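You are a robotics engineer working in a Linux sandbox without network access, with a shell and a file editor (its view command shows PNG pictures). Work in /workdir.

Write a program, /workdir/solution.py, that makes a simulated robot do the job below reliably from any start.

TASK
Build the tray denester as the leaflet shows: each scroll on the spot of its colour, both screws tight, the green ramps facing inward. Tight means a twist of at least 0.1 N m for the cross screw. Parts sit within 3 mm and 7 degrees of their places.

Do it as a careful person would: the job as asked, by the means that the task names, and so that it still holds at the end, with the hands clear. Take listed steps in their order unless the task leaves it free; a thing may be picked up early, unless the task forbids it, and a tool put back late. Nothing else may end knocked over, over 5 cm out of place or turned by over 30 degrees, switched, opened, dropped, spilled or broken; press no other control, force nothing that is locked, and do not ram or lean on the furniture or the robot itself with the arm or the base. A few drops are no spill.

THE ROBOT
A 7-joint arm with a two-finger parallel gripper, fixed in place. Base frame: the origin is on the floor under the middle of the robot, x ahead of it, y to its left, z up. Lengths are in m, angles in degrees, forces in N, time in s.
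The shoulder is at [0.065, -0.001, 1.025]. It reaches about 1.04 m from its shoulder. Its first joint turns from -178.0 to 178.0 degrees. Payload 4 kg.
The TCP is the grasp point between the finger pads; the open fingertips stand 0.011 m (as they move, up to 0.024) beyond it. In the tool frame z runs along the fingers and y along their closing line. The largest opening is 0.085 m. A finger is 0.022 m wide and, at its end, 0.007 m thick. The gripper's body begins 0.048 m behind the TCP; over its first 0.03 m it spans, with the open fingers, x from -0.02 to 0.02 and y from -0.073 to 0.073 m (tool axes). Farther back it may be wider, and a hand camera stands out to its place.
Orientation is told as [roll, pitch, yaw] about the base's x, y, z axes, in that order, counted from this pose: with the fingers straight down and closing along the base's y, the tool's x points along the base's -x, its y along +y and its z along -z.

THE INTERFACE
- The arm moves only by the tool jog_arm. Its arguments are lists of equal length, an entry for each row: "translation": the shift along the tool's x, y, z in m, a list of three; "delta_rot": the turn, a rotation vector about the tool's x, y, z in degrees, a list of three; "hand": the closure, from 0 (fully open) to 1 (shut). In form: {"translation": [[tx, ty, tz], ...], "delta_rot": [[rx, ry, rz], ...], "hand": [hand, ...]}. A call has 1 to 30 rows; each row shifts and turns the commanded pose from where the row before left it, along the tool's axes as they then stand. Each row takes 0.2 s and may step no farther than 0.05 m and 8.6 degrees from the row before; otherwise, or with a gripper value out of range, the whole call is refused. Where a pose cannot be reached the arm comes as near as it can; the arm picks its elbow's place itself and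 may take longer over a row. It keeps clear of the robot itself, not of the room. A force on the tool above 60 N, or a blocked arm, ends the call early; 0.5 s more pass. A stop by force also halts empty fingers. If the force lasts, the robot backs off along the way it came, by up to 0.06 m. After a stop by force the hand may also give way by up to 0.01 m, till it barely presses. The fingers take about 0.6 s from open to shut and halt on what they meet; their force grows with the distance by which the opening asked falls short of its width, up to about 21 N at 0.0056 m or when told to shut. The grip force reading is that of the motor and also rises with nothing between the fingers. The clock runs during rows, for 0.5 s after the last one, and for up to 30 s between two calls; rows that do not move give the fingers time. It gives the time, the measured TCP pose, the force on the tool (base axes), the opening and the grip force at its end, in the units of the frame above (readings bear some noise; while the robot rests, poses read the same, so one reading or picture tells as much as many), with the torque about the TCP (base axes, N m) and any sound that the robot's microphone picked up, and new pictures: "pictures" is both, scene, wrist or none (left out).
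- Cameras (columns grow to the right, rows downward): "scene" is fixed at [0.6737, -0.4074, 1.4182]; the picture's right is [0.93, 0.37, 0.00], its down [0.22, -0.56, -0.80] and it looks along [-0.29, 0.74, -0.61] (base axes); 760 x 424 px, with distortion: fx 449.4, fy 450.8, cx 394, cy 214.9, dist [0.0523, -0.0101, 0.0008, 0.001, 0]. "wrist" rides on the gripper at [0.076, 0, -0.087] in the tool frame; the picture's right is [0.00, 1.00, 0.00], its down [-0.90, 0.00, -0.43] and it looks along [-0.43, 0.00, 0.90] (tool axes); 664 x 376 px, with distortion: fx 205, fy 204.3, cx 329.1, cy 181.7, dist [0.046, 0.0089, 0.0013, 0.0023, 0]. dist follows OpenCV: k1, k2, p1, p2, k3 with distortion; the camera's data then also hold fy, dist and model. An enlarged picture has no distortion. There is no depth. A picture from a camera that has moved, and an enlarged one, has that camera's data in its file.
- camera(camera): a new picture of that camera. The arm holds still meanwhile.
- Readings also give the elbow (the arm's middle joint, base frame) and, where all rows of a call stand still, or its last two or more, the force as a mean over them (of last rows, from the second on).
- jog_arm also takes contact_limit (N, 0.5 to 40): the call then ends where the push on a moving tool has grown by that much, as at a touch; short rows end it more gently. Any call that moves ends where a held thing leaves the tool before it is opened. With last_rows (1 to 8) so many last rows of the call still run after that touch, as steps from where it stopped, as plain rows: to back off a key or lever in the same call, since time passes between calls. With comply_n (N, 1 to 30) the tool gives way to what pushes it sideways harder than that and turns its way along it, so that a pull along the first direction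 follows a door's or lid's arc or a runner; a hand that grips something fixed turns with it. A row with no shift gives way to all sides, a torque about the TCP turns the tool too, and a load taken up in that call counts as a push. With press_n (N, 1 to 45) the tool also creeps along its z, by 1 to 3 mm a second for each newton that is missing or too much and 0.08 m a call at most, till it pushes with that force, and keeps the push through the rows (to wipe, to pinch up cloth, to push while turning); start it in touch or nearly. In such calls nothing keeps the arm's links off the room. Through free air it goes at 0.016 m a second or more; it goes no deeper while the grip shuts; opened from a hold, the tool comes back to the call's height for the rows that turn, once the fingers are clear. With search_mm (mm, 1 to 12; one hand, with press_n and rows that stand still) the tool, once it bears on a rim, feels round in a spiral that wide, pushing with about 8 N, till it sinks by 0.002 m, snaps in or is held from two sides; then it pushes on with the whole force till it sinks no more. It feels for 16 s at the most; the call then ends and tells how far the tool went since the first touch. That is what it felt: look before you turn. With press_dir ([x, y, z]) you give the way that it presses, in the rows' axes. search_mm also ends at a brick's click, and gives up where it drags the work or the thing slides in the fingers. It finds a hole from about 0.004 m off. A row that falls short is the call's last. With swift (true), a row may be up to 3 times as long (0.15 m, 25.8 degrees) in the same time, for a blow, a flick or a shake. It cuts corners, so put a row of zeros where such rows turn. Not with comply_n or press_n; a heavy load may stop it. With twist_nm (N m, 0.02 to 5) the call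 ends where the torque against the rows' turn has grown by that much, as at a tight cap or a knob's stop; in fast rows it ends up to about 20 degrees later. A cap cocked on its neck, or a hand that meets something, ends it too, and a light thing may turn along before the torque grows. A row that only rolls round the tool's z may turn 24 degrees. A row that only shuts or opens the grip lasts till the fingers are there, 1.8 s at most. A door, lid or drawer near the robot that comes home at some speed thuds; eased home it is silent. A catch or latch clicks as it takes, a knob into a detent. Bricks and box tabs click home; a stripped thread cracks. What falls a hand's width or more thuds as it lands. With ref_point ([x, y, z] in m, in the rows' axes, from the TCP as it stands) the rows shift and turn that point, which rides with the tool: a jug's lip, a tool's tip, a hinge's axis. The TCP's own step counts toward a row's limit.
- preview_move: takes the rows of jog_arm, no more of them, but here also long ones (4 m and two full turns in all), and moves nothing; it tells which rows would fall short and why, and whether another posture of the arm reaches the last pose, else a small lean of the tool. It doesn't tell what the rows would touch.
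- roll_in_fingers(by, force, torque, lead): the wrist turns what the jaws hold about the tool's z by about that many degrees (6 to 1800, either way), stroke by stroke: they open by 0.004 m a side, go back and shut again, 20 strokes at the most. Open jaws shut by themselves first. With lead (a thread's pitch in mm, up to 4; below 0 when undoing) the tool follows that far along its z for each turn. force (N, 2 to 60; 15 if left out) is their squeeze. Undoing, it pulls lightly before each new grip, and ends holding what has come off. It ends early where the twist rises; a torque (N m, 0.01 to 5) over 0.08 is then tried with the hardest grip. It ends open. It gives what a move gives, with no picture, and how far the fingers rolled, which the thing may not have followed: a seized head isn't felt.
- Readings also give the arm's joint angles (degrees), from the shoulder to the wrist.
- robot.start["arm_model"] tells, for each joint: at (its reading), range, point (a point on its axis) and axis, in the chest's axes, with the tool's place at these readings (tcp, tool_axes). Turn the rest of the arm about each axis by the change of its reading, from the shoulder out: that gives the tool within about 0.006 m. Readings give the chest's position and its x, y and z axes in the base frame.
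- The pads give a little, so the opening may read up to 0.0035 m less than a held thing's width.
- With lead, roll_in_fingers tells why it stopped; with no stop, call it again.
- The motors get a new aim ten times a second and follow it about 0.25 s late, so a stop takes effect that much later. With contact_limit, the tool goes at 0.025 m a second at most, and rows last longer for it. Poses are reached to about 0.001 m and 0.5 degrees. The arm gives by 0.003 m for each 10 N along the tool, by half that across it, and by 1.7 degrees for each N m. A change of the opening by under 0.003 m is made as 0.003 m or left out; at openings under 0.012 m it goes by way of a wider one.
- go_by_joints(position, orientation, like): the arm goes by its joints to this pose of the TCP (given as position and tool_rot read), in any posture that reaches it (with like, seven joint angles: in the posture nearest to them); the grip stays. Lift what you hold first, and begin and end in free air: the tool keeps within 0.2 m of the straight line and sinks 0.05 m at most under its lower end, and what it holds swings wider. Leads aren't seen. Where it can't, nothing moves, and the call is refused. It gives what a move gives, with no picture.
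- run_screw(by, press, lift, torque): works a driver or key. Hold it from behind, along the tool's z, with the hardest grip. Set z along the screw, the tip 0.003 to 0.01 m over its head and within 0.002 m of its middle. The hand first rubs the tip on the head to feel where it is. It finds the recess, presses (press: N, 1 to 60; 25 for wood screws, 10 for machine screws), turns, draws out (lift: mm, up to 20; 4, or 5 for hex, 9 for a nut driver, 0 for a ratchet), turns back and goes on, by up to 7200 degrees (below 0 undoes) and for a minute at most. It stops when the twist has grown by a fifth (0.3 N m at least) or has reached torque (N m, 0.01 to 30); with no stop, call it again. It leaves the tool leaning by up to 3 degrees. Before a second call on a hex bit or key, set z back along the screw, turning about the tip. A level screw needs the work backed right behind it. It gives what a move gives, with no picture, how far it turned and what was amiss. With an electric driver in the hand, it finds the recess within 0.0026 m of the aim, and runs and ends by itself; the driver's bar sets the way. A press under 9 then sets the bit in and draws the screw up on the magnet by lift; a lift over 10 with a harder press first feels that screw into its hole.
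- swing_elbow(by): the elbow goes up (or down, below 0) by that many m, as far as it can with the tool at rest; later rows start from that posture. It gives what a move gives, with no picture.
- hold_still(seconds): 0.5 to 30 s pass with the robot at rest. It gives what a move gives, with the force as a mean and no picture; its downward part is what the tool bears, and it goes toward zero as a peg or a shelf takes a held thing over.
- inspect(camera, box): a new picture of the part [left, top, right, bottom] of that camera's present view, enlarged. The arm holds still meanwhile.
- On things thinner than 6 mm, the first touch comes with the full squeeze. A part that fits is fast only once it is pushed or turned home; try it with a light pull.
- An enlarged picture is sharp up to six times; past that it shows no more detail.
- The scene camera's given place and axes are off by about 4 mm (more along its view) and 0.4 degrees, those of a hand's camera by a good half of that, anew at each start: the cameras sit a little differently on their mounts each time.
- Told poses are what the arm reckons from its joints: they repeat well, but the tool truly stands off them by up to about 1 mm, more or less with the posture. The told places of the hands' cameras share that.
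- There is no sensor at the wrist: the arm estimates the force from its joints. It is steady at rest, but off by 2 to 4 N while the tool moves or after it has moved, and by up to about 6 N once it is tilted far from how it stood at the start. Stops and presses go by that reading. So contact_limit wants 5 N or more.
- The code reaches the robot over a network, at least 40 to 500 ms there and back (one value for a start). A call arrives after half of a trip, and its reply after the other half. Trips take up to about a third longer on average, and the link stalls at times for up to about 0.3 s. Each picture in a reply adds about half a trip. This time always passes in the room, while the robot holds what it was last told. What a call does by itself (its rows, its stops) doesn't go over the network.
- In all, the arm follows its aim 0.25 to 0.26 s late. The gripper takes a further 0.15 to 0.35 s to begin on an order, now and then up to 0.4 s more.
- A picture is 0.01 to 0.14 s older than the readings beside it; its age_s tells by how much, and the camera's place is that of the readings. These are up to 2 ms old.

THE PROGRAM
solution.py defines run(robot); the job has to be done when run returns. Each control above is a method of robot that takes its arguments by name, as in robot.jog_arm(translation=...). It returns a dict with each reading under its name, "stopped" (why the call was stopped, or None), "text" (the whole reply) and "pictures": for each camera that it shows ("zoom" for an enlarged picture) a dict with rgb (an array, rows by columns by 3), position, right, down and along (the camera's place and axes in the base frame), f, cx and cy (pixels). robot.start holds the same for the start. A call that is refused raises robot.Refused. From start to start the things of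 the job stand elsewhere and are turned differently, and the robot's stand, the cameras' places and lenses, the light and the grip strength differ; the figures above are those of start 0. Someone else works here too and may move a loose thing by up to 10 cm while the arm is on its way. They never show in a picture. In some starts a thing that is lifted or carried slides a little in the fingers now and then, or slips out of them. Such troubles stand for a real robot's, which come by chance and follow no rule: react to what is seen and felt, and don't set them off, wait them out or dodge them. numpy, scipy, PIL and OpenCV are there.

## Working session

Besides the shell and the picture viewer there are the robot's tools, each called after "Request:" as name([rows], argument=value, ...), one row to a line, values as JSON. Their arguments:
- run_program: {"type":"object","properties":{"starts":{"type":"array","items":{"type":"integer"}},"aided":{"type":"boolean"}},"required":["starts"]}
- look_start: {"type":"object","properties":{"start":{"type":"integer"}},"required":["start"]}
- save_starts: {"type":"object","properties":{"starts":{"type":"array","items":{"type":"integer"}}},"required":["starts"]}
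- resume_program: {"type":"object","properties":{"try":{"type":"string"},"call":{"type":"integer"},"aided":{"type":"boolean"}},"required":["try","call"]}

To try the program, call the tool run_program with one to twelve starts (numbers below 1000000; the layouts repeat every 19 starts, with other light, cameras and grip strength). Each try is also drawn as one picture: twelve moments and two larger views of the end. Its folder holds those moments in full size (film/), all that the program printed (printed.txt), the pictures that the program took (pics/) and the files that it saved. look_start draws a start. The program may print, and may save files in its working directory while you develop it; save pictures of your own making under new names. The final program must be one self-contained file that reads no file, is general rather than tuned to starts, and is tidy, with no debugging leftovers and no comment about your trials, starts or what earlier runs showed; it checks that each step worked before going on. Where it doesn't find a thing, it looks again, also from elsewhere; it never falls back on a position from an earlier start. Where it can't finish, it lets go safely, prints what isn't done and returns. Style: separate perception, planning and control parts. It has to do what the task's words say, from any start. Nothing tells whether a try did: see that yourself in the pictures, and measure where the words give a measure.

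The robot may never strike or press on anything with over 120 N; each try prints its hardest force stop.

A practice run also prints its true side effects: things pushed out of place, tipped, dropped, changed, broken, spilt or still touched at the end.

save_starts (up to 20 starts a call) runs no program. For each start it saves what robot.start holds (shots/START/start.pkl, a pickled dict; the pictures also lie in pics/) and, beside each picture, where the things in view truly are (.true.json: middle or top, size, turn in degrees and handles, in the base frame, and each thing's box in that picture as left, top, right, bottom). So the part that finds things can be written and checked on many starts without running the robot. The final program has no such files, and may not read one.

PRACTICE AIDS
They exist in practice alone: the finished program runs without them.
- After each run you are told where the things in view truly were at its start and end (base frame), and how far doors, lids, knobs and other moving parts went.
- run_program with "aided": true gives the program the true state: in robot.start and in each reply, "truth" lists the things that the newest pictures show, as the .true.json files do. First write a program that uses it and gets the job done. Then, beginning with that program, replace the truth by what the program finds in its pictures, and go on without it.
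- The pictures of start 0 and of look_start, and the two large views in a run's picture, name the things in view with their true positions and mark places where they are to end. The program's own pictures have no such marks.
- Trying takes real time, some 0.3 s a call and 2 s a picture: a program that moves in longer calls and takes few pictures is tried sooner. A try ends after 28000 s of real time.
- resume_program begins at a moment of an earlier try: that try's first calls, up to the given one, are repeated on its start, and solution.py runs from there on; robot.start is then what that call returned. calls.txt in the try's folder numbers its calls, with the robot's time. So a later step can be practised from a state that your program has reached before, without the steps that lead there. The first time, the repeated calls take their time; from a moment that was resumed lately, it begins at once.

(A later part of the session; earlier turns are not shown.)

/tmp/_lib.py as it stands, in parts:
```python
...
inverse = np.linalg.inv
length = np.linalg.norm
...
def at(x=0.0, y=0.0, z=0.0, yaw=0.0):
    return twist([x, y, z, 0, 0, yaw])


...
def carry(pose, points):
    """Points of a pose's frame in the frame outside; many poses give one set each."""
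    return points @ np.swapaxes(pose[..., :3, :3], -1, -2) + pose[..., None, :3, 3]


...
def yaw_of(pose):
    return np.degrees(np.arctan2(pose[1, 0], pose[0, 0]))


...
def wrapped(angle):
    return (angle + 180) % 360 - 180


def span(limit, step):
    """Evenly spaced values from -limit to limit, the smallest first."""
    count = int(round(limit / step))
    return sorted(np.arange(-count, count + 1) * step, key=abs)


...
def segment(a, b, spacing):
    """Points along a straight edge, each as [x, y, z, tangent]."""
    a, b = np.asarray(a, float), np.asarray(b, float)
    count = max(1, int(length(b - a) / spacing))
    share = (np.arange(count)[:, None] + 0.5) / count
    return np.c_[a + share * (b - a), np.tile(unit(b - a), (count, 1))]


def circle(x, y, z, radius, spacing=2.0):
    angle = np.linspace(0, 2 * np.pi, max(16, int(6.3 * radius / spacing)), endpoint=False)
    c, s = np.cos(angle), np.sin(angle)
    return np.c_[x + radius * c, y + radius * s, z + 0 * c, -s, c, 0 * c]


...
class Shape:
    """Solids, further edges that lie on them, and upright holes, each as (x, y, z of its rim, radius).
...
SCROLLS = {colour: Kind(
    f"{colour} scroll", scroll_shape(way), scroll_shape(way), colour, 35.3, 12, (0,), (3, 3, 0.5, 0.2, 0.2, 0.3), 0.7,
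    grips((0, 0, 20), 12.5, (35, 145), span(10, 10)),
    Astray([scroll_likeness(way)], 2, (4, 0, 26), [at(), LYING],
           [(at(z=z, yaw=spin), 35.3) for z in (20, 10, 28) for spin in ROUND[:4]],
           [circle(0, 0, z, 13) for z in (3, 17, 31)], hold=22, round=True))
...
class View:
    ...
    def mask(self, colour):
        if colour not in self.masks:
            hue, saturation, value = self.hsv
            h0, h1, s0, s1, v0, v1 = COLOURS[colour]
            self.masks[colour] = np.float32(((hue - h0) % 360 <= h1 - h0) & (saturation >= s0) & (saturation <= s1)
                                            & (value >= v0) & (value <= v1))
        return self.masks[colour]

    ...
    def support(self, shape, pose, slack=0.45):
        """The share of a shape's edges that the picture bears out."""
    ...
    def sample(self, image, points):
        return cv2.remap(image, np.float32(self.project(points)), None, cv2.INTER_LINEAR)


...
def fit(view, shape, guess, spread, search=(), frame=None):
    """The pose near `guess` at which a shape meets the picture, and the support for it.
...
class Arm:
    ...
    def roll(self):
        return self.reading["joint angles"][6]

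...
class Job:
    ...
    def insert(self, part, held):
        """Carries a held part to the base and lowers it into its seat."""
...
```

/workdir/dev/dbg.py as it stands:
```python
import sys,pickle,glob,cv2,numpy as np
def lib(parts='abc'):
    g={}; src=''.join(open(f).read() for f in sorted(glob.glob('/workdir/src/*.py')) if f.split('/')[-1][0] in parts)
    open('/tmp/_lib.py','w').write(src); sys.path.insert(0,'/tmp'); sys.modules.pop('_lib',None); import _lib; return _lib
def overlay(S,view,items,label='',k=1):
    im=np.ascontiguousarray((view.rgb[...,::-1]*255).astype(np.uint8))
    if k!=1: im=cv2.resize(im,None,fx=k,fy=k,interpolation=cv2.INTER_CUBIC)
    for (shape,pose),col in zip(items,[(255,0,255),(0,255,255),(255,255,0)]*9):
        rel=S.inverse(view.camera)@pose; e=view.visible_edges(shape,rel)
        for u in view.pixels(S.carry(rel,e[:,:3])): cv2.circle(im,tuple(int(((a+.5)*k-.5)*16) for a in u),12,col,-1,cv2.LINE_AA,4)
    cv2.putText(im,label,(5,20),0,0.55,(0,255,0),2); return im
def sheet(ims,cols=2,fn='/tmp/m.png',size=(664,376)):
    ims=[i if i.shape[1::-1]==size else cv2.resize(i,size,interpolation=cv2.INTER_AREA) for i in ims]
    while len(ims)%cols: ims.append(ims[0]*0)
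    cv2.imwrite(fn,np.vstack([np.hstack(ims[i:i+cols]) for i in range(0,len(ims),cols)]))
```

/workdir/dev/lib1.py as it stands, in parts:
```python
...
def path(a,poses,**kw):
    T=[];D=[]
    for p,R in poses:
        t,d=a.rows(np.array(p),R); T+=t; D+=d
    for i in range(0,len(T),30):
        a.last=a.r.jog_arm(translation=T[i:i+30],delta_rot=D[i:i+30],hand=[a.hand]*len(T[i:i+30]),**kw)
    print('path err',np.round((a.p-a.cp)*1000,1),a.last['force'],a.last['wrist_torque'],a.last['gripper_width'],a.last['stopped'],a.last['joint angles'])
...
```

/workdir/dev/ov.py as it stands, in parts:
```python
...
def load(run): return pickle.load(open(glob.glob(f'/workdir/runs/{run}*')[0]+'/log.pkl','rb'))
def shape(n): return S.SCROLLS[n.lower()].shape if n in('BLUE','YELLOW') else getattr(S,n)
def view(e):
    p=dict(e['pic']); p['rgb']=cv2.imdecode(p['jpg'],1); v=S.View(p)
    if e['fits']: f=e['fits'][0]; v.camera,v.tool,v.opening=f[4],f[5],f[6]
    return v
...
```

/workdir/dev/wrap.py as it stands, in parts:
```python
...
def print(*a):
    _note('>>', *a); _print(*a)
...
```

View /workdir/start0/pics/000_scene.png

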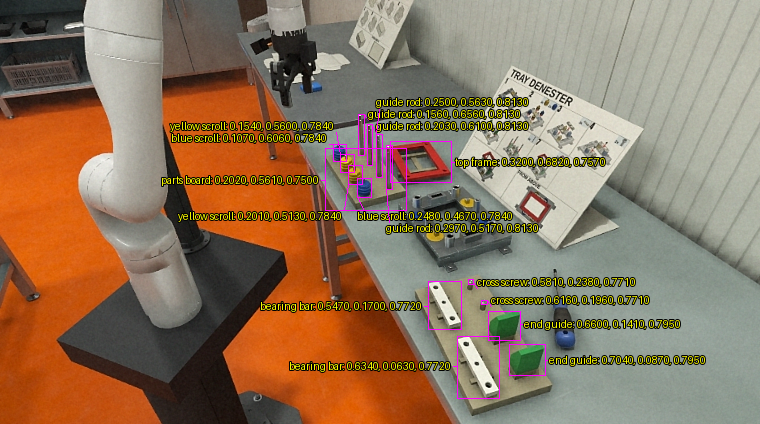

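```bash
cd /workdir; cat /tmp/h3.py; cat dev/ov.py; ls runs/027_start4 runs/027_start4/film; cat runs/027_start4/printed.txt | tail -20; head -c 1500 shots/0/pics/000_scene.true.json
```

```text
import sys,time; sys.path.insert(0,'/workdir/dev')
from drops import *
KK={k.name:k for k in [*SCROLLS.values(),BARS,SCREWS,GUIDES,RODS,FRAMES,DRIVERS]}
for arg in sys.argv[1:]:
    run,idx=arg.split(':'); C=cases('028_start'+run); ims=[]
    for i in map(int,idx.split(',')):
        c=C[i]; k=KK[c['name']]; t=time.time(); rel=Relief([(BASE,c['base'])],BENCH_HEIGHT)
        res=recognise(c['views'],k,c['pt'],120,rel,[]); mid=k.whole.middle
        def err(p): return min((length(np.array(y['centre'])*1000-carry(p,mid[None])[0]),y['tilt']) for y in c['truth'])
        print(run,i,k.name,'t %.0f'%(time.time()-t),'best %.2f err %.1f (%d) tilt %.0f'%(res[0][0],*err(res[0][1]),angle_between(res[0][1][:3,2],UP)),'wrong',next(('%.2f %.0f'%(m,err(p)[0]) for m,p in res if err(p)[0]>10),''),'true',next(('%.2f'%m for m,p in res if err(p)[0]<=10),''),flush=True)
import sys,glob; sys.path.insert(0,'/workdir/dev')
from dbg import *
S=lib('abcdef')
def load(run): return pickle.load(open(glob.glob(f'/workdir/runs/{run}*')[0]+'/log.pkl','rb'))
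def shape(n): return S.SCROLLS[n.lower()].shape if n in('BLUE','YELLOW') else getattr(S,n)
def view(e):
    p=dict(e['pic']); p['rgb']=cv2.imdecode(p['jpg'],1); v=S.View(p)
    if e['fits']: f=e['fits'][0]; v.camera,v.tool,v.opening=f[4],f[5],f[6]
    return v
if __name__=='__main__':
    L=load(sys.argv[1]); ims=[]
    for i in sys.argv[3:]:
        e=L[int(i.rstrip('r'))]; v=view(e); f=max(e['fits'],key=lambda f:f[2]) if e['fits'] and i[-1]!='r' else None
        ims.append(overlay(S,v,[(shape(f[0]),f[1])] if f else [],i+(' %.2f'%f[2] if f else '')))
    c=int(sys.argv[2]); sheet(ims,c,size={1:(664,376),2:(664,376),3:(560,317)}.get(c,(440,249)))
runs/027_start4:
calls.txt
film
film.png
log.pkl
log.txt
pics
printed.txt
solution.py

runs/027_start4/film:
00_0s.png
01_18s.png
02_50s.png
03_75s.png
04_100s.png
05_146s.png
06_184s.png
07_316s.png
08_438s.png
09_544s.png
10_747s.png
11_798s.png
tip [ -5.7  -0.  170.1]
tip [-5.500e+00  1.000e-01  1.699e+02]
felt 0 0.11 1.7
felt 6 0.48 1.7
tip [-5.100e+00  1.000e-01  1.697e+02]
tip [ -4.9   0.2 169.5]
felt 0 0.15 2.7
felt 6 0.5 2.7
Not finished: a move was cut short: stopped in row 18: the held thing left the tool; the commanded pose is now the measured one
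real 1008 s, robot 798 s, placed 10, pictures 62
{"time_s": 0.0, "things": [{"name": "blue scroll", "centre": [0.107, 0.606, 0.784], "size": [0.036, 0.036, 0.048], "yaw": -45.0, "tilt": 0, "foot_top_z": [0.76, 0.808], "box": [333, 144, 346, 161]}, {"name": "blue scroll", "centre": [0.248, 0.467, 0.784], "size": [0.036, 0.036, 0.048], "yaw": -45.0, "tilt": 0, "foot_top_z": [0.76, 0.808], "box": [357, 178, 371, 197]}, {"name": "yellow scroll", "centre": [0.154, 0.56, 0.784], "size": [0.036, 0.036, 0.048], "yaw": -45.0, "tilt": 0, "foot_top_z": [0.76, 0.808], "box": [340, 154, 354, 172]}, {"name": "yellow scroll", "centre": [0.201, 0.513, 0.784], "size": [0.036, 0.036, 0.048], "yaw": -45.0, "tilt": 0, "foot_top_z": [0.76, 0.808], "box": [348, 165, 362, 184]}, {"name": "guide rod", "centre": [0.156, 0.656, 0.813], "size": [0.012, 0.012, 0.141], "yaw": -45.0, "tilt": 0, "foot_top_z": [0.743, 0.884], "box": [358, 114, 364, 155]}, {"name": "guide rod", "centre": [0.203, 0.61, 0.813], "size": [0.012, 0.012, 0.141], "yaw": -45.0, "tilt": 0, "foot_top_z": [0.743, 0.884], "box": [367, 124, 372, 165]}, {"name": "guide rod", "centre": [0.25, 0.563, 0.813], "size": [0.012, 0.012, 0.141], "yaw": -45.0, "tilt": 0, "foot_top_z": [0.743, 0.884], "box": [376, 134, 382, 177]}, {"name": "guide rod", "centre": [0.297, 0.517, 0.813], "size": [0.012, 0.012, 0.141], "yaw": -45.0, "tilt": 0, "foot_top_z": [0.743, 0.884], "box": [386, 145, 392, 189]}, {"name": "bearing bar", "centre": [0.547, 0.17, 0.772], "size": [0.106, 0.022, 0.01], "yaw": -51.0, 
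```

```bash
cd /workdir; for r in runs/022_start* runs/023* runs/024* runs/025* runs/026* runs/027_start*; do echo "== $r"; tail -3 $r/printed.txt | cut -c1-220; grep -n "left the tool" $r/log.txt | cut -c1-260; done
```

```text
== runs/022_start0
run None 726.0 6.0966434509889496
run the twist has grown 212.0 0.8193256843851486
real 1137 s, robot 1064 s, placed 15, pictures 81
175:175 t387  start_screw<fit_part [444.3, 390.7, 847.2] [1.0, 1.2, -105.1] w0.0 F [0.9, 1.3, 1.0] j3,7 -27.2 11.8 STOP stopped in row 5: the held thing left the tool; the commanded pose is now the measured one  
== runs/022_start1
run None 736.0 6.065735192640204
run the twist has grown 20.0 0.794956859295894
real 1015 s, robot 1034 s, placed 15, pictures 81
== runs/022_start2
run the twist has grown 0.0 21.586063795463815
run no touch within 4 cm 0.0 -15.133891258219933
real 824 s, robot 780 s, placed 15, pictures 87
279:271 t544  swing_driver<tighten_screws [369.7, 486.6, 916.2] [0.7, 52.6, -44.3] w0.0 F [-2.8, 0.2, 1.1] j3,7 -39.3 108.3 STOP stopped in row 23: the held thing left the tool; the commanded pose is now the measured one  
== runs/023_start2
  f2 11 [0.7, 1.0, 0.4, 0.0, 0.3, -0.1] [-0.6, 0.6, -1.0]
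  f2 13 [-0.9, -0.2, -0.1, -0.1, 0.4, -0.1] [-1.0, -0.1, -1.3]
  f2 30 [0.2, -0.9, 0.0, -0.1, 0.4, -0.1] [-0.4, 0.1, -1.3]
== runs/024_start2
fingers rolled: 540.0
strokes: 4
real 235 s, robot 505 s, placed 0, pictures 1
== runs/025_start1
stroke 5 None tip [ -0.2  -0.9 -10.5] [-0.16, 0.71, 0.04]
stroke 6 stopped in row 2: the torque grew by the amount asked; the commanded pose is now the measured one tip [-0.7  0.2 -9.4] [-0.09, 0.18, -0.07]
real 167 s, robot 614 s, placed 0, pictures 9
== runs/026_start1
  step 6 [ 0.1  1.5 -0.5] -66.5 [-0.06, 0.13, 0.87] [-1.9, -1.2, 5.7] 28.4
  step 7 [-0.   1.4 -0.5] -69.3 [-0.38, 0.13, 0.81] [-0.5, 0.8, 6.3] 28.5
real 230 s, robot 722 s, placed 0, pictures 6
== runs/027_start11
Not finished: a move was cut short: stopped in row 5: the held thing left the tool; the commanded pose is now the measured one
real 83 s, robot 82 s, placed 1, pictures 14
43:45 t82  travel<insert [214.8, 488.5, 941.1] [0.2, 0.0, -17.2] w3.5 F [0.1, -2.0, 0.1] j3,7 4.0 92.4 STOP stopped in row 5: the held thing left the tool; the commanded pose is now the measured one  
44:>> Not finished: a move was cut short: stopped in row 5: the held thing left the tool; the commanded pose is now the measured one
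== runs/027_start3
the blue scroll isn't where it was
Not finished: the blue scroll isn't where it was
real 62 s, robot 69 s, placed 0, pictures 14
== runs/027_start4
felt 6 0.5 2.7
Not finished: a move was cut short: stopped in row 18: the held thing left the tool; the commanded pose is now the measured one
real 1008 s, robot 798 s, placed 10, pictures 62
354:327 t798  travel<insert [502.4, 349.1, 1051.2] [0.1, 0.0, -135.7] w0.0 F [0.9, -0.8, -0.6] j3,7 10.7 10.0 STOP stopped in row 18: the held thing left the tool; the commanded pose is now the measured one  
355:>> Not finished: a move was cut short: stopped in row 18: the held thing left the tool; the commanded pose is now the measured one
== runs/027_start5
felt 0 -0.08 2.1
felt 6 0.31 2.1
real 1121 s, robot 955 s, placed 15, pictures 81
== runs/027_start6
felt 12 0.28 2.4
felt 18 0.33 2.4
real 1224 s, robot 1012 s, placed 15, pictures 81
== runs/027_start8
Not finished: a move was cut short: stopped in row 1: the held thing left the tool; the commanded pose is now the measured one
real 171 s, robot 169 s, placed 3, pictures 22
83:82 t169  travel<insert [177.6, 509.1, 832.2] [0.1, 0.0, -4.6] w8.0 F [2.2, 0.6, 1.7] j3,7 -19.7 85.0 STOP stopped in row 1: the held thing left the tool; the commanded pose is now the measured one  
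84:>> Not finished: a move was cut short: stopped in row 1: the held thing left the tool; the commanded pose is now the measured onegrep: runs/023_start2/log.txt: No such file or directory
```

```bash
cd /workdir; cat dev/dbg.py; sed -n 1,60p runs/027_start5/log.txt | cut -c1-200
```

```text
import sys,pickle,glob,cv2,numpy as np
def lib(parts='abc'):
    g={}; src=''.join(open(f).read() for f in sorted(glob.glob('/workdir/src/*.py')) if f.split('/')[-1][0] in parts)
    open('/tmp/_lib.py','w').write(src); sys.path.insert(0,'/tmp'); sys.modules.pop('_lib',None); import _lib; return _lib
def overlay(S,view,items,label='',k=1):
    im=np.ascontiguousarray((view.rgb[...,::-1]*255).astype(np.uint8))
    if k!=1: im=cv2.resize(im,None,fx=k,fy=k,interpolation=cv2.INTER_CUBIC)
    for (shape,pose),col in zip(items,[(255,0,255),(0,255,255),(255,255,0)]*9):
        rel=S.inverse(view.camera)@pose; e=view.visible_edges(shape,rel)
        for u in view.pixels(S.carry(rel,e[:,:3])): cv2.circle(im,tuple(int(((a+.5)*k-.5)*16) for a in u),12,col,-1,cv2.LINE_AA,4)
    cv2.putText(im,label,(5,20),0,0.55,(0,255,0),2); return im
def sheet(ims,cols=2,fn='/tmp/m.png',size=(664,376)):
    ims=[i if i.shape[1::-1]==size else cv2.resize(i,size,interpolation=cv2.INTER_AREA) for i in ims]
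    while len(ims)%cols: ims.append(ims[0]*0)
    cv2.imwrite(fn,np.vstack([np.hstack(ims[i:i+cols]) for i in range(0,len(ims),cols)]))
2 t6  travel<find_base [464.5, 271.5, 982.8] [0.0, -0.1, -146.2] w85.1 F [-2.9, 1.7, -1.2] j3,7 38.4 16.5   
3 t8 swing_elbow lift_elbow<travel<find_base [464.5, 271.7, 983.2] [0.0, 0.0, -146.1] w85.1 F [-1.4, 1.2, -0.9] j3,7 29.1 12.3   
5 t12  move<find_base [515.6, 273.2, 855.4] [0.0, 0.0, -44.8] w85.1 F [-2.7, -0.6, -1.6] j3,7 0.6 104.7   
7 t14  move<find_base [515.4, 272.7, 971.3] [0.1, -0.1, -45.0] w85.1 F [-2.1, -0.4, -1.6] j3,7 -0.5 104.0   
9 t17  move<find_base [465.4, 272.5, 910.9] [-0.1, 0.0, -135.1] w85.1 F [1.2, 1.2, -0.3] j3,7 22.3 23.1   
11 t20  move<find_base [466.5, 322.3, 970.7] [0.0, 0.0, 135.1] w85.1 F [-0.1, 1.0, -2.8] j3,7 44.6 -62.9   
13 t22  move<find_base [465.6, 321.7, 855.7] [0.0, 0.0, 135.3] w85.1 F [-1.7, 2.2, -0.1] j3,7 40.9 -57.6   
   fit calibrate BASE pic 6 sup 0.86 d [1.7, -3.2, 3.1, -0.4, -0.0, -0.0] at [489.9, 293.5, 773.1]
   fit calibrate BASE pic 6 sup 0.85 d [1.8, -4.0, 3.0, -0.3, -0.2, -0.1] at [489.5, 292.9, 773.0]
   fit calibrate BASE pic 6 sup 0.83 d [1.3, -1.0, 3.0, 0.1, 0.2, -0.2] at [491.3, 295.4, 773.0]
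   fit calibrate BASE pic 6 sup 0.83 d [4.4, 0.5, 3.0, 0.2, 0.2, -0.1] at [494.5, 294.3, 773.0]
   fit calibrate BASE pic 6 sup 0.85 d [4.3, -0.7, 3.2, 0.4, -0.0, -0.0] at [493.6, 293.4, 773.2]
15 t26  open_to<feel_post [465.4, 321.8, 855.6] [0.0, 0.0, 135.3] w0.0 F [-1.5, 2.0, -0.2] j3,7 40.9 -57.6   
16 t27  move<feel_post [445.8, 248.6, 862.4] [-0.2, -0.1, 135.2] w0.0 F [-2.0, 2.1, -0.3] j3,7 42.8 -49.6   
17 t28  move<settle [446.5, 248.5, 845.9] [0.0, 0.0, 134.8] w0.0 F [-1.3, 1.8, 1.1] j3,7 41.8 -49.1   
18 t30  feel<feel_post [446.5, 248.2, 829.0] [0.0, 0.0, 134.8] w0.0 F [-1.7, 1.1, 0.5] j3,7 40.4 -48.0 STOP stopped in row 9: the force on the tool changed by as much as was asked; the commanded pose 
19 t32  move<rise [447.0, 248.7, 859.1] [-0.1, 0.0, 134.8] w0.0 F [-1.7, 1.8, -2.3] j3,7 42.2 -50.3   
20 t34  open_to<pick [447.0, 248.4, 859.1] [-0.1, 0.0, 134.8] w47.6 F [-1.5, 1.7, -2.6] j3,7 42.2 -50.2   
22 t41  travel<locate [153.7, 405.3, 982.9] [0.0, -0.1, -102.9] w47.6 F [-0.3, 0.9, -1.6] j3,7 14.0 5.2   
   fit sight BOARD pic 8 sup 0.93 d [1.7, -3.4, -0.0, 0.0, 0.0, 1.2] at [164.4, 446.9, 740.0]
24 t47  travel<pick [207.0, 350.5, 862.7] [-0.1, 0.0, -11.9] w47.6 F [-1.7, 1.5, 0.6] j3,7 -0.7 100.5   
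   fit look_at BLUE pic 9 sup 0.95 d [0.7, -0.0, -0.1, -0.0, -0.0, -0.0] at [207.2, 350.2, 759.9]
26 t49  move<settle [207.6, 349.8, 828.0] [-0.1, 0.0, -11.9] w47.6 F [-2.4, 2.0, 0.3] j3,7 -1.1 100.2   
27 t52  feel<grasp [207.6, 350.4, 792.0] [0.0, 0.0, -11.9] w47.6 F [-1.6, 1.3, 0.9] j3,7 0.0 101.0   
28 t54  open_to<grasp [207.5, 350.2, 792.0] [0.0, 0.0, -11.9] w35.3 F [-1.7, 1.2, 1.0] j3,7 0.0 101.0   
29 t55  move<rise [207.4, 350.7, 824.1] [0.0, 0.0, -11.9] w35.3 F [-0.2, 1.5, -2.5] j3,7 -0.5 100.6   
30 t61  travel<insert [565.8, 310.3, 828.8] [0.0, -0.1, -10.3] w35.3 F [-2.4, 2.5, -2.5] j3,7 5.3 141.3   
   fit look_at_held BLUE pic 10 sup 0.86 d [-0.2, 0.0, -0.0, 0.0, -0.0, 0.0] at [565.8, 310.3, 796.8]
   fit look_at_held BASE pic 10 sup 0.93 d [-0.2, 0.1, -0.0, 0.0, 0.0, -0.0] at [491.8, 293.6, 770.0]
32 t62  move<settle [564.9, 310.4, 817.1] [-0.1, -0.1, -10.3] w35.3 F [-1.8, 0.7, 0.2] j3,7 5.1 141.2   
33 t64  feel<insert [565.6, 310.7, 802.3] [0.0, -0.1, -10.3] w35.3 F [-2.5, 1.2, 3.0] j3,7 4.8 141.2   
34 t66  open_to<fit_part [565.6, 310.6, 802.2] [0.0, -0.1, -10.3] w44.4 F [-1.8, 1.9, -0.7] j3,7 4.8 141.1   
35 t68  move<rise [566.3, 310.9, 855.2] [0.0, -0.1, -10.3] w44.4 F [-0.3, -0.1, -1.6] j3,7 4.2 140.5   
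   fit look_at BLUE pic 11 sup 0.92 d [-0.0, 0.5, 0.1, -0.0, -0.1, -0.0] at [565.7, 310.7, 770.1]
37 t70  open_to<pick [565.9, 310.7, 854.7] [0.0, -0.1, -10.3] w48.3 F [-0.8, 0.4, -1.3] j3,7 4.3 140.5   
38 t75  travel<locate [158.6, 421.3, 983.3] [-0.1, 0.1, -103.0] w48.3 F [-1.6, 0.6, -0.5] j3,7 21.1 8.3   
   fit sight BOARD pic 12 sup 0.92 d [2.1, -6.2, -0.0, 0.0, 0.0, 0.0] at [164.3, 447.1, 740.0]
40 t80  travel<pick [160.9, 398.5, 862.1] [0.1, 0.0, -11.7] w48.3 F [-2.1, 1.7, 0.0] j3,7 1.8 94.0   
   fit look_at YELLOW pic 13 sup 0.95 d [0.4, 0.0, -0.0, -0.0, 0.0, -0.0] at [161.7, 398.7, 760.0]
42 t82  move<settle [161.0, 398.4, 828.6] [0.1, 0.0, -11.6] w48.3 F [-1.9, 1.4, -1.5] j3,7 1.2 93.8   
43 t85  feel<grasp [161.1, 398.2, 792.0] [0.1, 0.0, -11.6] w48.3 F [-2.5, 0.1, 1.6] j3,7 0.6 93.5   
44 t87  open_to<grasp [161.1, 398.1, 792.0] [0.1, 0.0, -11.6] w35.3 F [-2.6, -0.2, 1.5] j3,7 0.6 93.6   
45 t89  move<rise [161.0, 398.3, 824.7] [0.1, 0.0, -11.6] w35.3 F [0.1, 1.8, -3.3] j3,7 1.9 94.4   
46 t94  travel<insert [507.6, 366.8, 826.7] [0.0, 0.1, -9.9] w35.3 F [-1.1, 0.7, -2.5] j3,7 6.3 134.9   
   fit look_at_held YELLOW pic 14 sup 0.84 d [-0.4, -0.7, -0.2, 0.0, -0.0, -0.0] at [508.4, 366.6, 794.8]
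   fit look_at_held BASE pic 14 sup 0.82 d [-0.2, -0.1, -0.0, -0.0, -0.0, 0.0] at [491.6, 293.6, 770.0]
48 t96  move<settle [507.1, 366.7, 816.0] [-0.1, 0.2, -9.9] w35.3 F [-2.4, 0.8, 0.0] j3,7 6.1 134.8   
49 t97  feel<insert [507.8, 367.4, 802.1] [0.0, 0.1, -9.9] w35.3 F [-3.3, 0.6, 5.3] j3,7 5.8 134.8   
50 t99  open_to<fit_part [507.7, 367.4, 802.1] [0.0, 0.1, -9.9] w44.4 F [-2.3, 1.8, 0.5] j3,7 5.7 134.7   
51 t101  move<rise [507.6, 366.9, 854.5] [0.0, 0.1, -9.9] w44.4 F [-2.6, 0.4, -2.5] j3,7 5.3 134.0   
   fit look_at YELLOW pic 15 sup 0.93 d [-0.4, -0.2, -0.5, 0.0, -0.1, -0.0] at [508.5, 367.1, 769.5]
53 t102  open_to<pick [507.8, 367.0, 854.5] [0.0, 0.1, -9.9] w48.3 F [-2.2, -0.4, -2.6] j3,7 5.3 134.0   
54 t107  travel<locate [158.4, 422.2, 981.7] [-0.1, 0.0, -103.2] w48.3 F [-2.2, 0.9, -1.1] j3,7 23.1 8.8   
   fit sight BOARD pic 16 sup 0.95 d [-2.2, -6.6, -0.0, 0.0, 0.0, -0.0] at [164.0, 447.1, 740.0]
56 t112  travel<pick [115.7, 446.7, 861.1] [0.1, -0.2, -11.8] w48.3 F [-2.2, 0.6, 0.3] j3,7 2.8 87.0   
   fit look_at YELLOW pic 17 sup 0.94 d [0.9, 0.3, 0.1, -0.0, 0.0, -0.0] at [116.8, 446.7, 760.1]
58 t114  move<settle [117.2, 445.7, 827.3] [0.0, -0.2, -11.8] w48.3 F [-2.1, 0.8, 0.9] j3,7 2.1 87.0   
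59 t117  feel<grasp [116.6, 446.5, 793.1] [0.0, -0.2, -11.8] w48.3 F [-1.4, 0.3, 0.0] j3,7 1.6 86.7   
60 t119  open_to<grasp [116.6, 446.5, 793.3] [0.1, -0.2, -11.8] w35.3 F [-1.4, 0.4, -0.2] j3,7 1.6 86.7   
61 t121  move<rise [116.5, 446.0, 825.2] [0.1, -0.2, -11.8] w35.3 F [-1.7, 2.5, -3.3] j3,7 2.5 87.3   
```

```bash
cd /workdir; grep -n "SCREW" src_027/b_kit.py; grep -n "SCREW\|roll_in\|BIT" runs/027_start5/log.txt | cut -c1-200; awk '/fit look_at /{print $3,$7}' runs/027_start[456]/log.txt | sort | awk '{a[$1]=a[$1]" "$2} END{for(k in a)print k,a[k]}'; awk '/fit look_at_held/{print $3,$7}' runs/027_start[456]/log.txt | sort | awk '{a[$1]=a[$1]" "$2} END{for(k in a)print "held",k,a[k]}'; grep -n "fit look_at" runs/027_start3/log.txt; grep -c "feel<insert" runs/027_start*/log.txt
```

```text
28:SCREW = Shape([Lathe([(5.35, 16), (5.35, 18.5), (4.3, 19.8)], [1, 2], 0.8)])
29:WHOLE_SCREW = Shape(SCREW.solids + [Lathe([(2.5, 0), (3, 0.5), (3, 16)], [1], 0.8)])
100:SCREWS = Kind("cross screw", SCREW, "", 10.4, 11, ROUND, (3, 3, 0.3, 0.01, 0.01, 0.01),
101:              grips((0, 0, 18), 22.5, ROUND), WHOLE_SCREW)
143:            + [Part(SCREWS, right, at(x, 35, 21), at(0, 64 * j, 34)) for x, j in ((-100, 1), (-45, -1))]
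129:   fit look_at SCREW pic 34 sup 0.98 d [0.3, -0.3, 0.0, -0.0, 0.0, -0.0] at [601.2, 91.9, 761.0]
135:   fit look_at_held WHOLE_SCREW pic 35 sup 0.90 d [-0.5, -0.2, -0.1, 0.0, -0.0, -0.0] at [536.8, 338.6, 830.2]
139:134 t322 roll_in_fingers fit_part [537.3, 338.7, 842.8] [0.0, -0.5, 24.6] w16.4 F [-0.2, 1.5, -2.0] j3,7 39.5 -168.4   rolled 920.0
142:   fit look_at SCREW pic 36 sup 0.81 d [-1.0, -1.5, -0.9, -0.0, 0.0, 0.0] at [535.4, 338.3, 803.1]
148:   fit look_at SCREW pic 38 sup 1.00 d [0.1, -1.0, -0.0, -0.0, 0.0, 0.0] at [635.1, 48.3, 761.0]
154:   fit look_at_held WHOLE_SCREW pic 39 sup 0.86 d [-0.5, 0.2, -0.2, 0.0, -0.0, -0.0] at [445.8, 247.6, 830.2]
158:152 t415 roll_in_fingers fit_part [446.6, 248.2, 842.4] [0.4, 0.1, 4.6] w16.4 F [-1.7, 1.3, -1.0] j3,7 47.2 -174.6   rolled 940.0
161:   fit look_at SCREW pic 40 sup 0.95 d [-0.2, -0.6, -0.3, 0.0, 0.0, 0.0] at [445.9, 248.0, 803.7]
180:   fit look_at_tip BIT pic 44 sup 0.89 d [2.9, 0.6, -0.0, -0.0, -0.0, 0.0] at [552.0, 324.4, 829.4]
183:   fit look_at_tip BIT pic 45 sup 0.96 d [1.5, 0.1, 0.0, -0.0, -0.0, -0.0] at [552.0, 324.4, 815.0]
184:   fit gauge SCREW pic 45 sup 0.98 d [-0.6, 0.2, 0.0, -0.0, -0.0, -0.0] at [536.9, 339.3, 804.5]
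206:   fit look_at_tip BIT pic 46 sup 0.92 d [0.7, 0.1, 0.0, 0.0, -0.0, -0.0] at [548.6, 324.7, 830.6]
209:   fit look_at_tip BIT pic 47 sup 0.95 d [-0.1, -0.0, -0.0, 0.0, 0.0, 0.0] at [549.0, 325.3, 815.0]
210:   fit gauge SCREW pic 47 sup 0.99 d [-1.3, -0.0, -0.0, 0.0, 0.0, 0.0] at [536.2, 339.5, 804.5]
244:   fit look_at_tip BIT pic 48 sup 0.83 d [0.8, 0.2, -0.0, -0.0, -0.0, -0.0] at [460.0, 234.8, 828.6]
247:   fit look_at_tip BIT pic 49 sup 0.95 d [-1.2, -0.1, -0.0, 0.0, 0.0, 0.0] at [458.7, 235.9, 815.0]
248:   fit gauge SCREW pic 49 sup 0.95 d [-0.5, -0.1, -0.0, 0.0, -0.0, 0.0] at [446.0, 248.6, 804.5]
272:   fit look_at_tip BIT pic 50 sup 0.90 d [-0.1, 0.0, -0.0, 0.0, -0.0, 0.0] at [459.9, 235.8, 830.0]
275:   fit look_at_tip BIT pic 51 sup 0.94 d [0.1, -0.0, -0.0, 0.0, 0.0, 0.0] at [458.4, 235.2, 815.0]
276:   fit gauge SCREW pic 51 sup 0.96 d [-0.6, -0.3, -0.0, 0.0, 0.0, 0.0] at [445.8, 248.6, 804.5]
FRAME  0.62 0.67 0.68 0.69
SCREW  0.67 0.81 0.90 0.93 0.93 0.94 0.95 0.96 0.96 0.98 0.98 1.00
BAR  0.83 0.84 0.86 0.87 0.88 0.91 0.98 0.99 1.00 1.00 1.00 1.00
YELLOW  0.91 0.91 0.91 0.93 0.93 0.93 0.93 0.94 0.94 0.95 0.95 0.96
ROD  0.80 0.81 0.82 0.84 0.85 0.85 0.85 0.85 0.90 0.90 0.92 0.92 0.92 0.92 0.93 0.93 0.94
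GUIDE  0.83 0.84 0.85 0.85 0.85 0.86 0.90 0.91 0.97 0.97 0.98 0.98
BLUE  0.87 0.90 0.90 0.91 0.92 0.92 0.92 0.94 0.94 0.94 0.95 0.95
held WHOLE_SCREW  0.86 0.89 0.90 0.90 0.90 0.91
held FRAME  0.66 0.66 0.68 0.69
held BASE  0.34 0.39 0.55 0.59 0.62 0.62 0.64 0.65 0.66 0.69 0.69 0.70 0.70 0.71 0.71 0.71 0.72 0.74 0.75 0.76 0.78 0.79 0.81 0.81 0.81 0.82 0.82 0.83 0.85 0.87 0.88 0.92 0.93 0.96
held BAR  0.81 0.84 0.87 0.87 0.90 0.91 0.92 0.93 0.93 0.97 0.97 0.98
held YELLOW  0.77 0.78 0.80 0.81 0.83 0.84 0.90
held ROD  0.74 0.75 0.75 0.78 0.82 0.82 0.83 0.83 0.83 0.84 0.87
held GUIDE  0.21 0.68 0.73 0.73 0.75 0.78 0.78 0.79 0.82 0.90 0.97
held BLUE  0.36 0.83 0.84 0.86 0.86 0.86 0.87
21:   fit look_at BLUE pic 9 sup 0.11 d [5.4, -0.3, 0.0, -0.0, -0.0, -0.0] at [169.0, 308.4, 760.4]
27:   fit look_at BLUE pic 11 sup 0.11 d [6.0, -0.2, 0.0, -0.0, -0.0, 0.0] at [169.5, 308.4, 760.4]
33:   fit look_at BLUE pic 13 sup 0.11 d [5.8, -0.4, -0.0, -0.0, -0.0, -0.0] at [169.4, 308.2, 760.4]
runs/027_start11/log.txt:1
runs/027_start3/log.txt:0
runs/027_start4/log.txt:10
runs/027_start5/log.txt:15
runs/027_start6/log.txt:15
runs/027_start8/log.txt:3
```

```bash
cd /workdir; sed -i 's/^S=lib(.abcdef.)/S=lib("abc")/' dev/ov.py; python dev/ov.py 027_start5 2 9r 13r 10r 11r
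```

```text
(no output)
```

View /tmp/m.png

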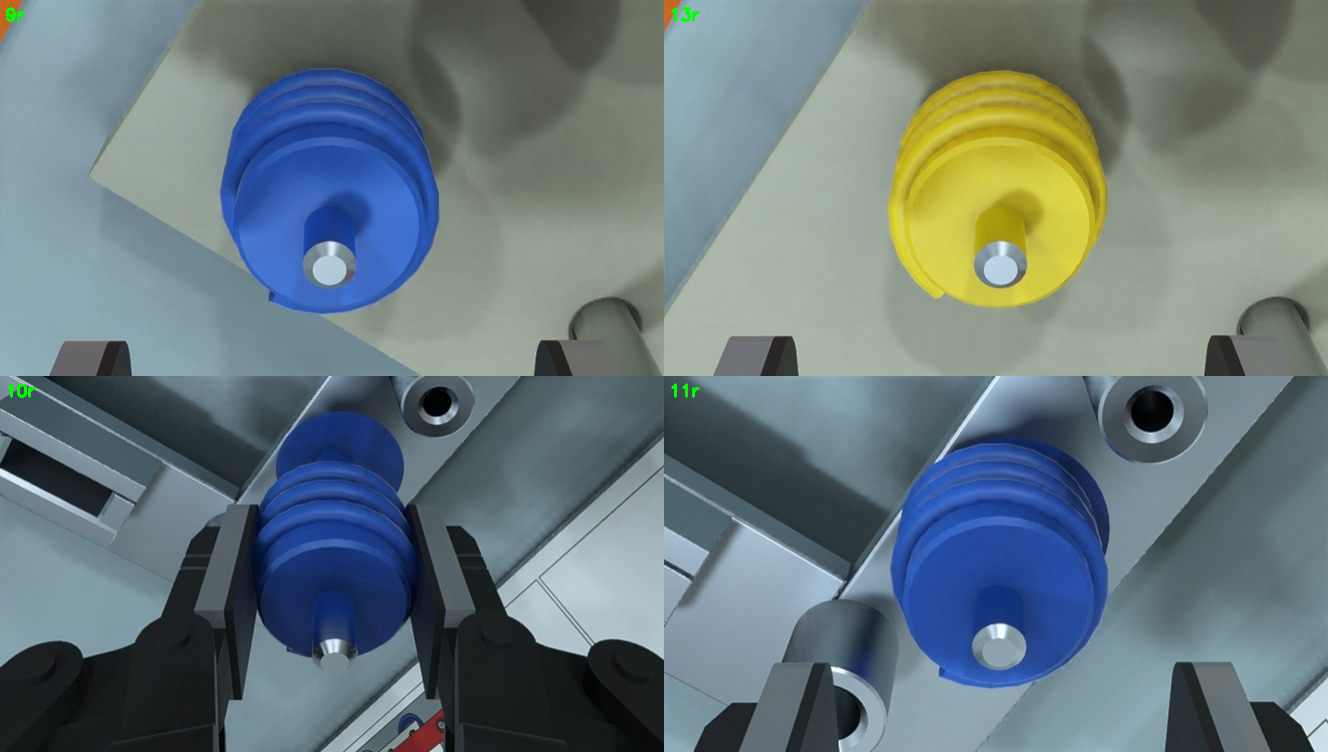

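```bash
cd /workdir; cat > /tmp/sp.py <<'E'
import sys; sys.path.insert(0,'/workdir/dev')
from ov import *
from _lib import *
def coil_end(way):
    arc = circle(0, 0, 29.8, 18.4, 0.5)
    angle = way * np.degrees(np.arctan2(arc[:, 1], arc[:, 0]))
    return Shape(marks=[segment((15.8, 0, 30), (18.4, 0, 30), 0.15), arc[(angle > -12) & (angle < 0)]])
rng=np.random.default_rng(0)
for run in ['027_start4','027_start5','027_start6','027_start8','027_start11','028_start5','028_start6','028_start1']:
    L=load(run); out=[]
    for i,e in enumerate(L):
        if len(e['fits'])==1 and e['fits'][0][0] in('BLUE','YELLOW') and e['fits'][0][2]>0.7 and e['fits'][0][1][2,3]<765:
            n,pose,s=e['fits'][0][:3]; v=view(e); k=SCROLLS[n.lower()]; way=-1 if n=='BLUE' else 1
            g=pose@at(*rng.normal(size=2)*1.5,0,rng.uniform(-180,180))
            p0,s0=fit(v,k.shape,g,k.play,(span(7,1),span(7,1),[0],[0],[0],[0]))
            p1,s1=fit(v,k.shape,p0,(2,2,0.5,0.2,0.2,10),(span(1,1),span(1,1),[0],[0],[0],span(180,5)))
            p2,s2=fit(v,coil_end(way),p1,(0.2,0.2,0.01,0.01,0.01,3),([0],[0],[0],[0],[0],span(30,1)))
            y=lambda p:yaw_of(inverse(pose)@p)
            out.append('%s %.0f:%.2f>%.0f:%.2f>%.1f:%.2f'%(n[0],y(g),s0,y(p1),s1,y(p2),s2))
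    print(run,' | '.join(out))
E
python /tmp/sp.py
```

```text
027_start4 B -165:0.78>-173:0.79>-170.5:0.33 | Y 149:0.77>142:0.78>148.8:0.29 | Y 16:0.88>-5:0.91>0.8:0.67 | B -179:0.74>-167:0.77>-167.0:0.29
027_start5 B 83:0.84>69:0.91>59.6:0.42 | Y 15:0.89>4:0.91>1.1:0.58 | Y -170:0.79>-166:0.79>-175.7:0.12 | B 53:0.94>45:0.96>16.9:0.46
027_start6 B 179:0.80>-171:0.81>-169.0:0.42 | Y 54:0.87>47:0.89>54.1:0.29 | Y -131:0.75>-109:0.80>-95.1:0.29 | B -68:0.82>-48:0.88>-80.2:0.29
027_start8 B 156:0.74>163:0.76>-166.5:0.17 | Y -64:0.88>-59:0.92>-66.0:0.38 | Y -39:0.94>-31:0.95>0.9:0.62 | B 44:0.91>32:0.92>-0.2:0.29
027_start11 B 103:0.77>76:0.92>43.1:0.29 | Y -159:0.77>-165:0.77>168.9:0.29
028_start5 B -18:0.92>-18:0.93>2.3:0.54 | Y -161:0.79>-173:0.82>165.9:0.17 | Y -147:0.78>-143:0.80>-134.2:0.29 | B 62:0.89>48:0.92>18.5:0.33
028_start6 B -49:0.89>-47:0.91>-37.9:0.25 | Y 154:0.79>153:0.79>159.8:0.12 | Y -0:0.92>-11:0.91>1.3:0.50 | B 178:0.73>175:0.79>-163.5:0.33
028_start1 B 93:0.87>65:0.90>60.8:0.38 | Y 103:0.77>80:0.81>79.6:0.29 | Y 76:0.83>48:0.86>72.4:0.33 | B 82:0.85>79:0.88>102.6:0.29
```

```bash
cd /workdir; cat > /tmp/sp.py <<'E'
import sys; sys.path.insert(0,'/workdir/dev')
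from ov import *
from _lib import *
def notch(view,kind,pose):
    way=kind.shape.solids[-1].way
    angles=np.arange(360)
    rings=np.array([circle(0,0,29.9,r,6.3*r/360.5)[:,:3] for r in (16.8,17.3,17.8)])
    cover=view.sample(view.mask(kind.colour),carry(pose,rings)).mean(0)
    step=sum(np.roll(cover,way*k)-np.roll(cover,-way*k) for k in range(1,11))/10
    return wrapped(step.argmax()),step.max()
rng=np.random.default_rng(0)
for run in ['027_start4','027_start5','027_start6','027_start8','027_start11','028_start5','028_start6','028_start1']:
    L=load(run); out=[]
    for i,e in enumerate(L):
        if len(e['fits'])==1 and e['fits'][0][0] in('BLUE','YELLOW') and e['fits'][0][2]>0.7 and e['fits'][0][1][2,3]<765:
            n,pose,s=e['fits'][0][:3]; v=view(e); k=SCROLLS[n.lower()]; way=-1 if n=='BLUE' else 1
            g=pose@at(*rng.normal(size=2)*1.5,0,rng.uniform(-180,180))
            p0,s0=fit(v,k.shape,g,k.play,(span(7,1),span(7,1),[0],[0],[0],[0]))
            spins=np.arange(0,360,15); sup=np.array([v.support(k.shape,p0@at(yaw=a)) for a in spins])
            z=(sup*np.exp(1j*np.radians(spins))).sum()
            p1,s1=fit(v,k.shape,p0@at(yaw=np.degrees(np.angle(z))),k.play)
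            a,q=notch(v,k,p1)
            y=lambda p:yaw_of(inverse(pose)@p)
            out.append('%s %.0f>%.0f:%.2f>%.1f:%.2f e%.1f'%(n[0],y(g),y(p1),s1,y(p1@at(yaw=a)),q,length(p1[:3,3]-pose[:3,3])))
    print(run,' | '.join(out))
E
python /tmp/sp.py
```

```text
027_start4 B -165>-28:0.84>-1.6:0.69 e0.2 | Y 149>24:0.86>0.2:1.00 e0.1 | Y 16>20:0.88>0.3:1.00 e0.1 | B -179>-13:0.90>-0.8:0.93 e0.1
027_start5 B 83>11:0.92>-0.9:0.69 e0.2 | Y 15>11:0.91>-0.3:0.98 e0.1 | Y -170>8:0.92>0.3:0.98 e0.0 | B 53>7:0.96>-0.7:0.90 e0.2
027_start6 B 179>-7:0.91>-0.8:0.79 e0.3 | Y 54>24:0.91>-0.1:0.99 e0.1 | Y -131>-10:0.93>-0.2:0.98 e0.2 | B -68>-65:0.85>-0.7:0.99 e0.6
027_start8 B 156>-39:0.91>-120.8:0.32 e0.3 | Y -64>-17:0.92>0.0:0.99 e0.1 | Y -39>-7:0.95>0.2:1.00 e0.1 | B 44>-0:0.91>-0.3:0.91 e0.1
027_start11 B 103>13:0.91>-0.4:0.66 e0.2 | Y -159>15:0.89>-0.7:1.00 e0.1
028_start5 B -18>-17:0.93>-0.9:0.79 e0.1 | Y -161>14:0.92>0.3:0.99 e0.1 | Y -147>8:0.93>0.0:0.97 e0.1 | B 62>6:0.91>-0.8:0.91 e0.1
028_start6 B -49>-42:0.91>-1.8:0.95 e0.3 | Y 154>3:0.92>0.8:0.99 e0.0 | Y -0>4:0.91>1.0:0.99 e0.0 | B 178>-13:0.91>-0.6:0.98 e0.1
028_start1 B 93>16:0.92>-1.0:0.71 e0.2 | Y 103>-1:0.93>-0.1:0.99 e0.1 | Y 76>12:0.89>-0.2:0.99 e0.0 | B 82>15:0.94>-0.7:0.91 e0.2
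```

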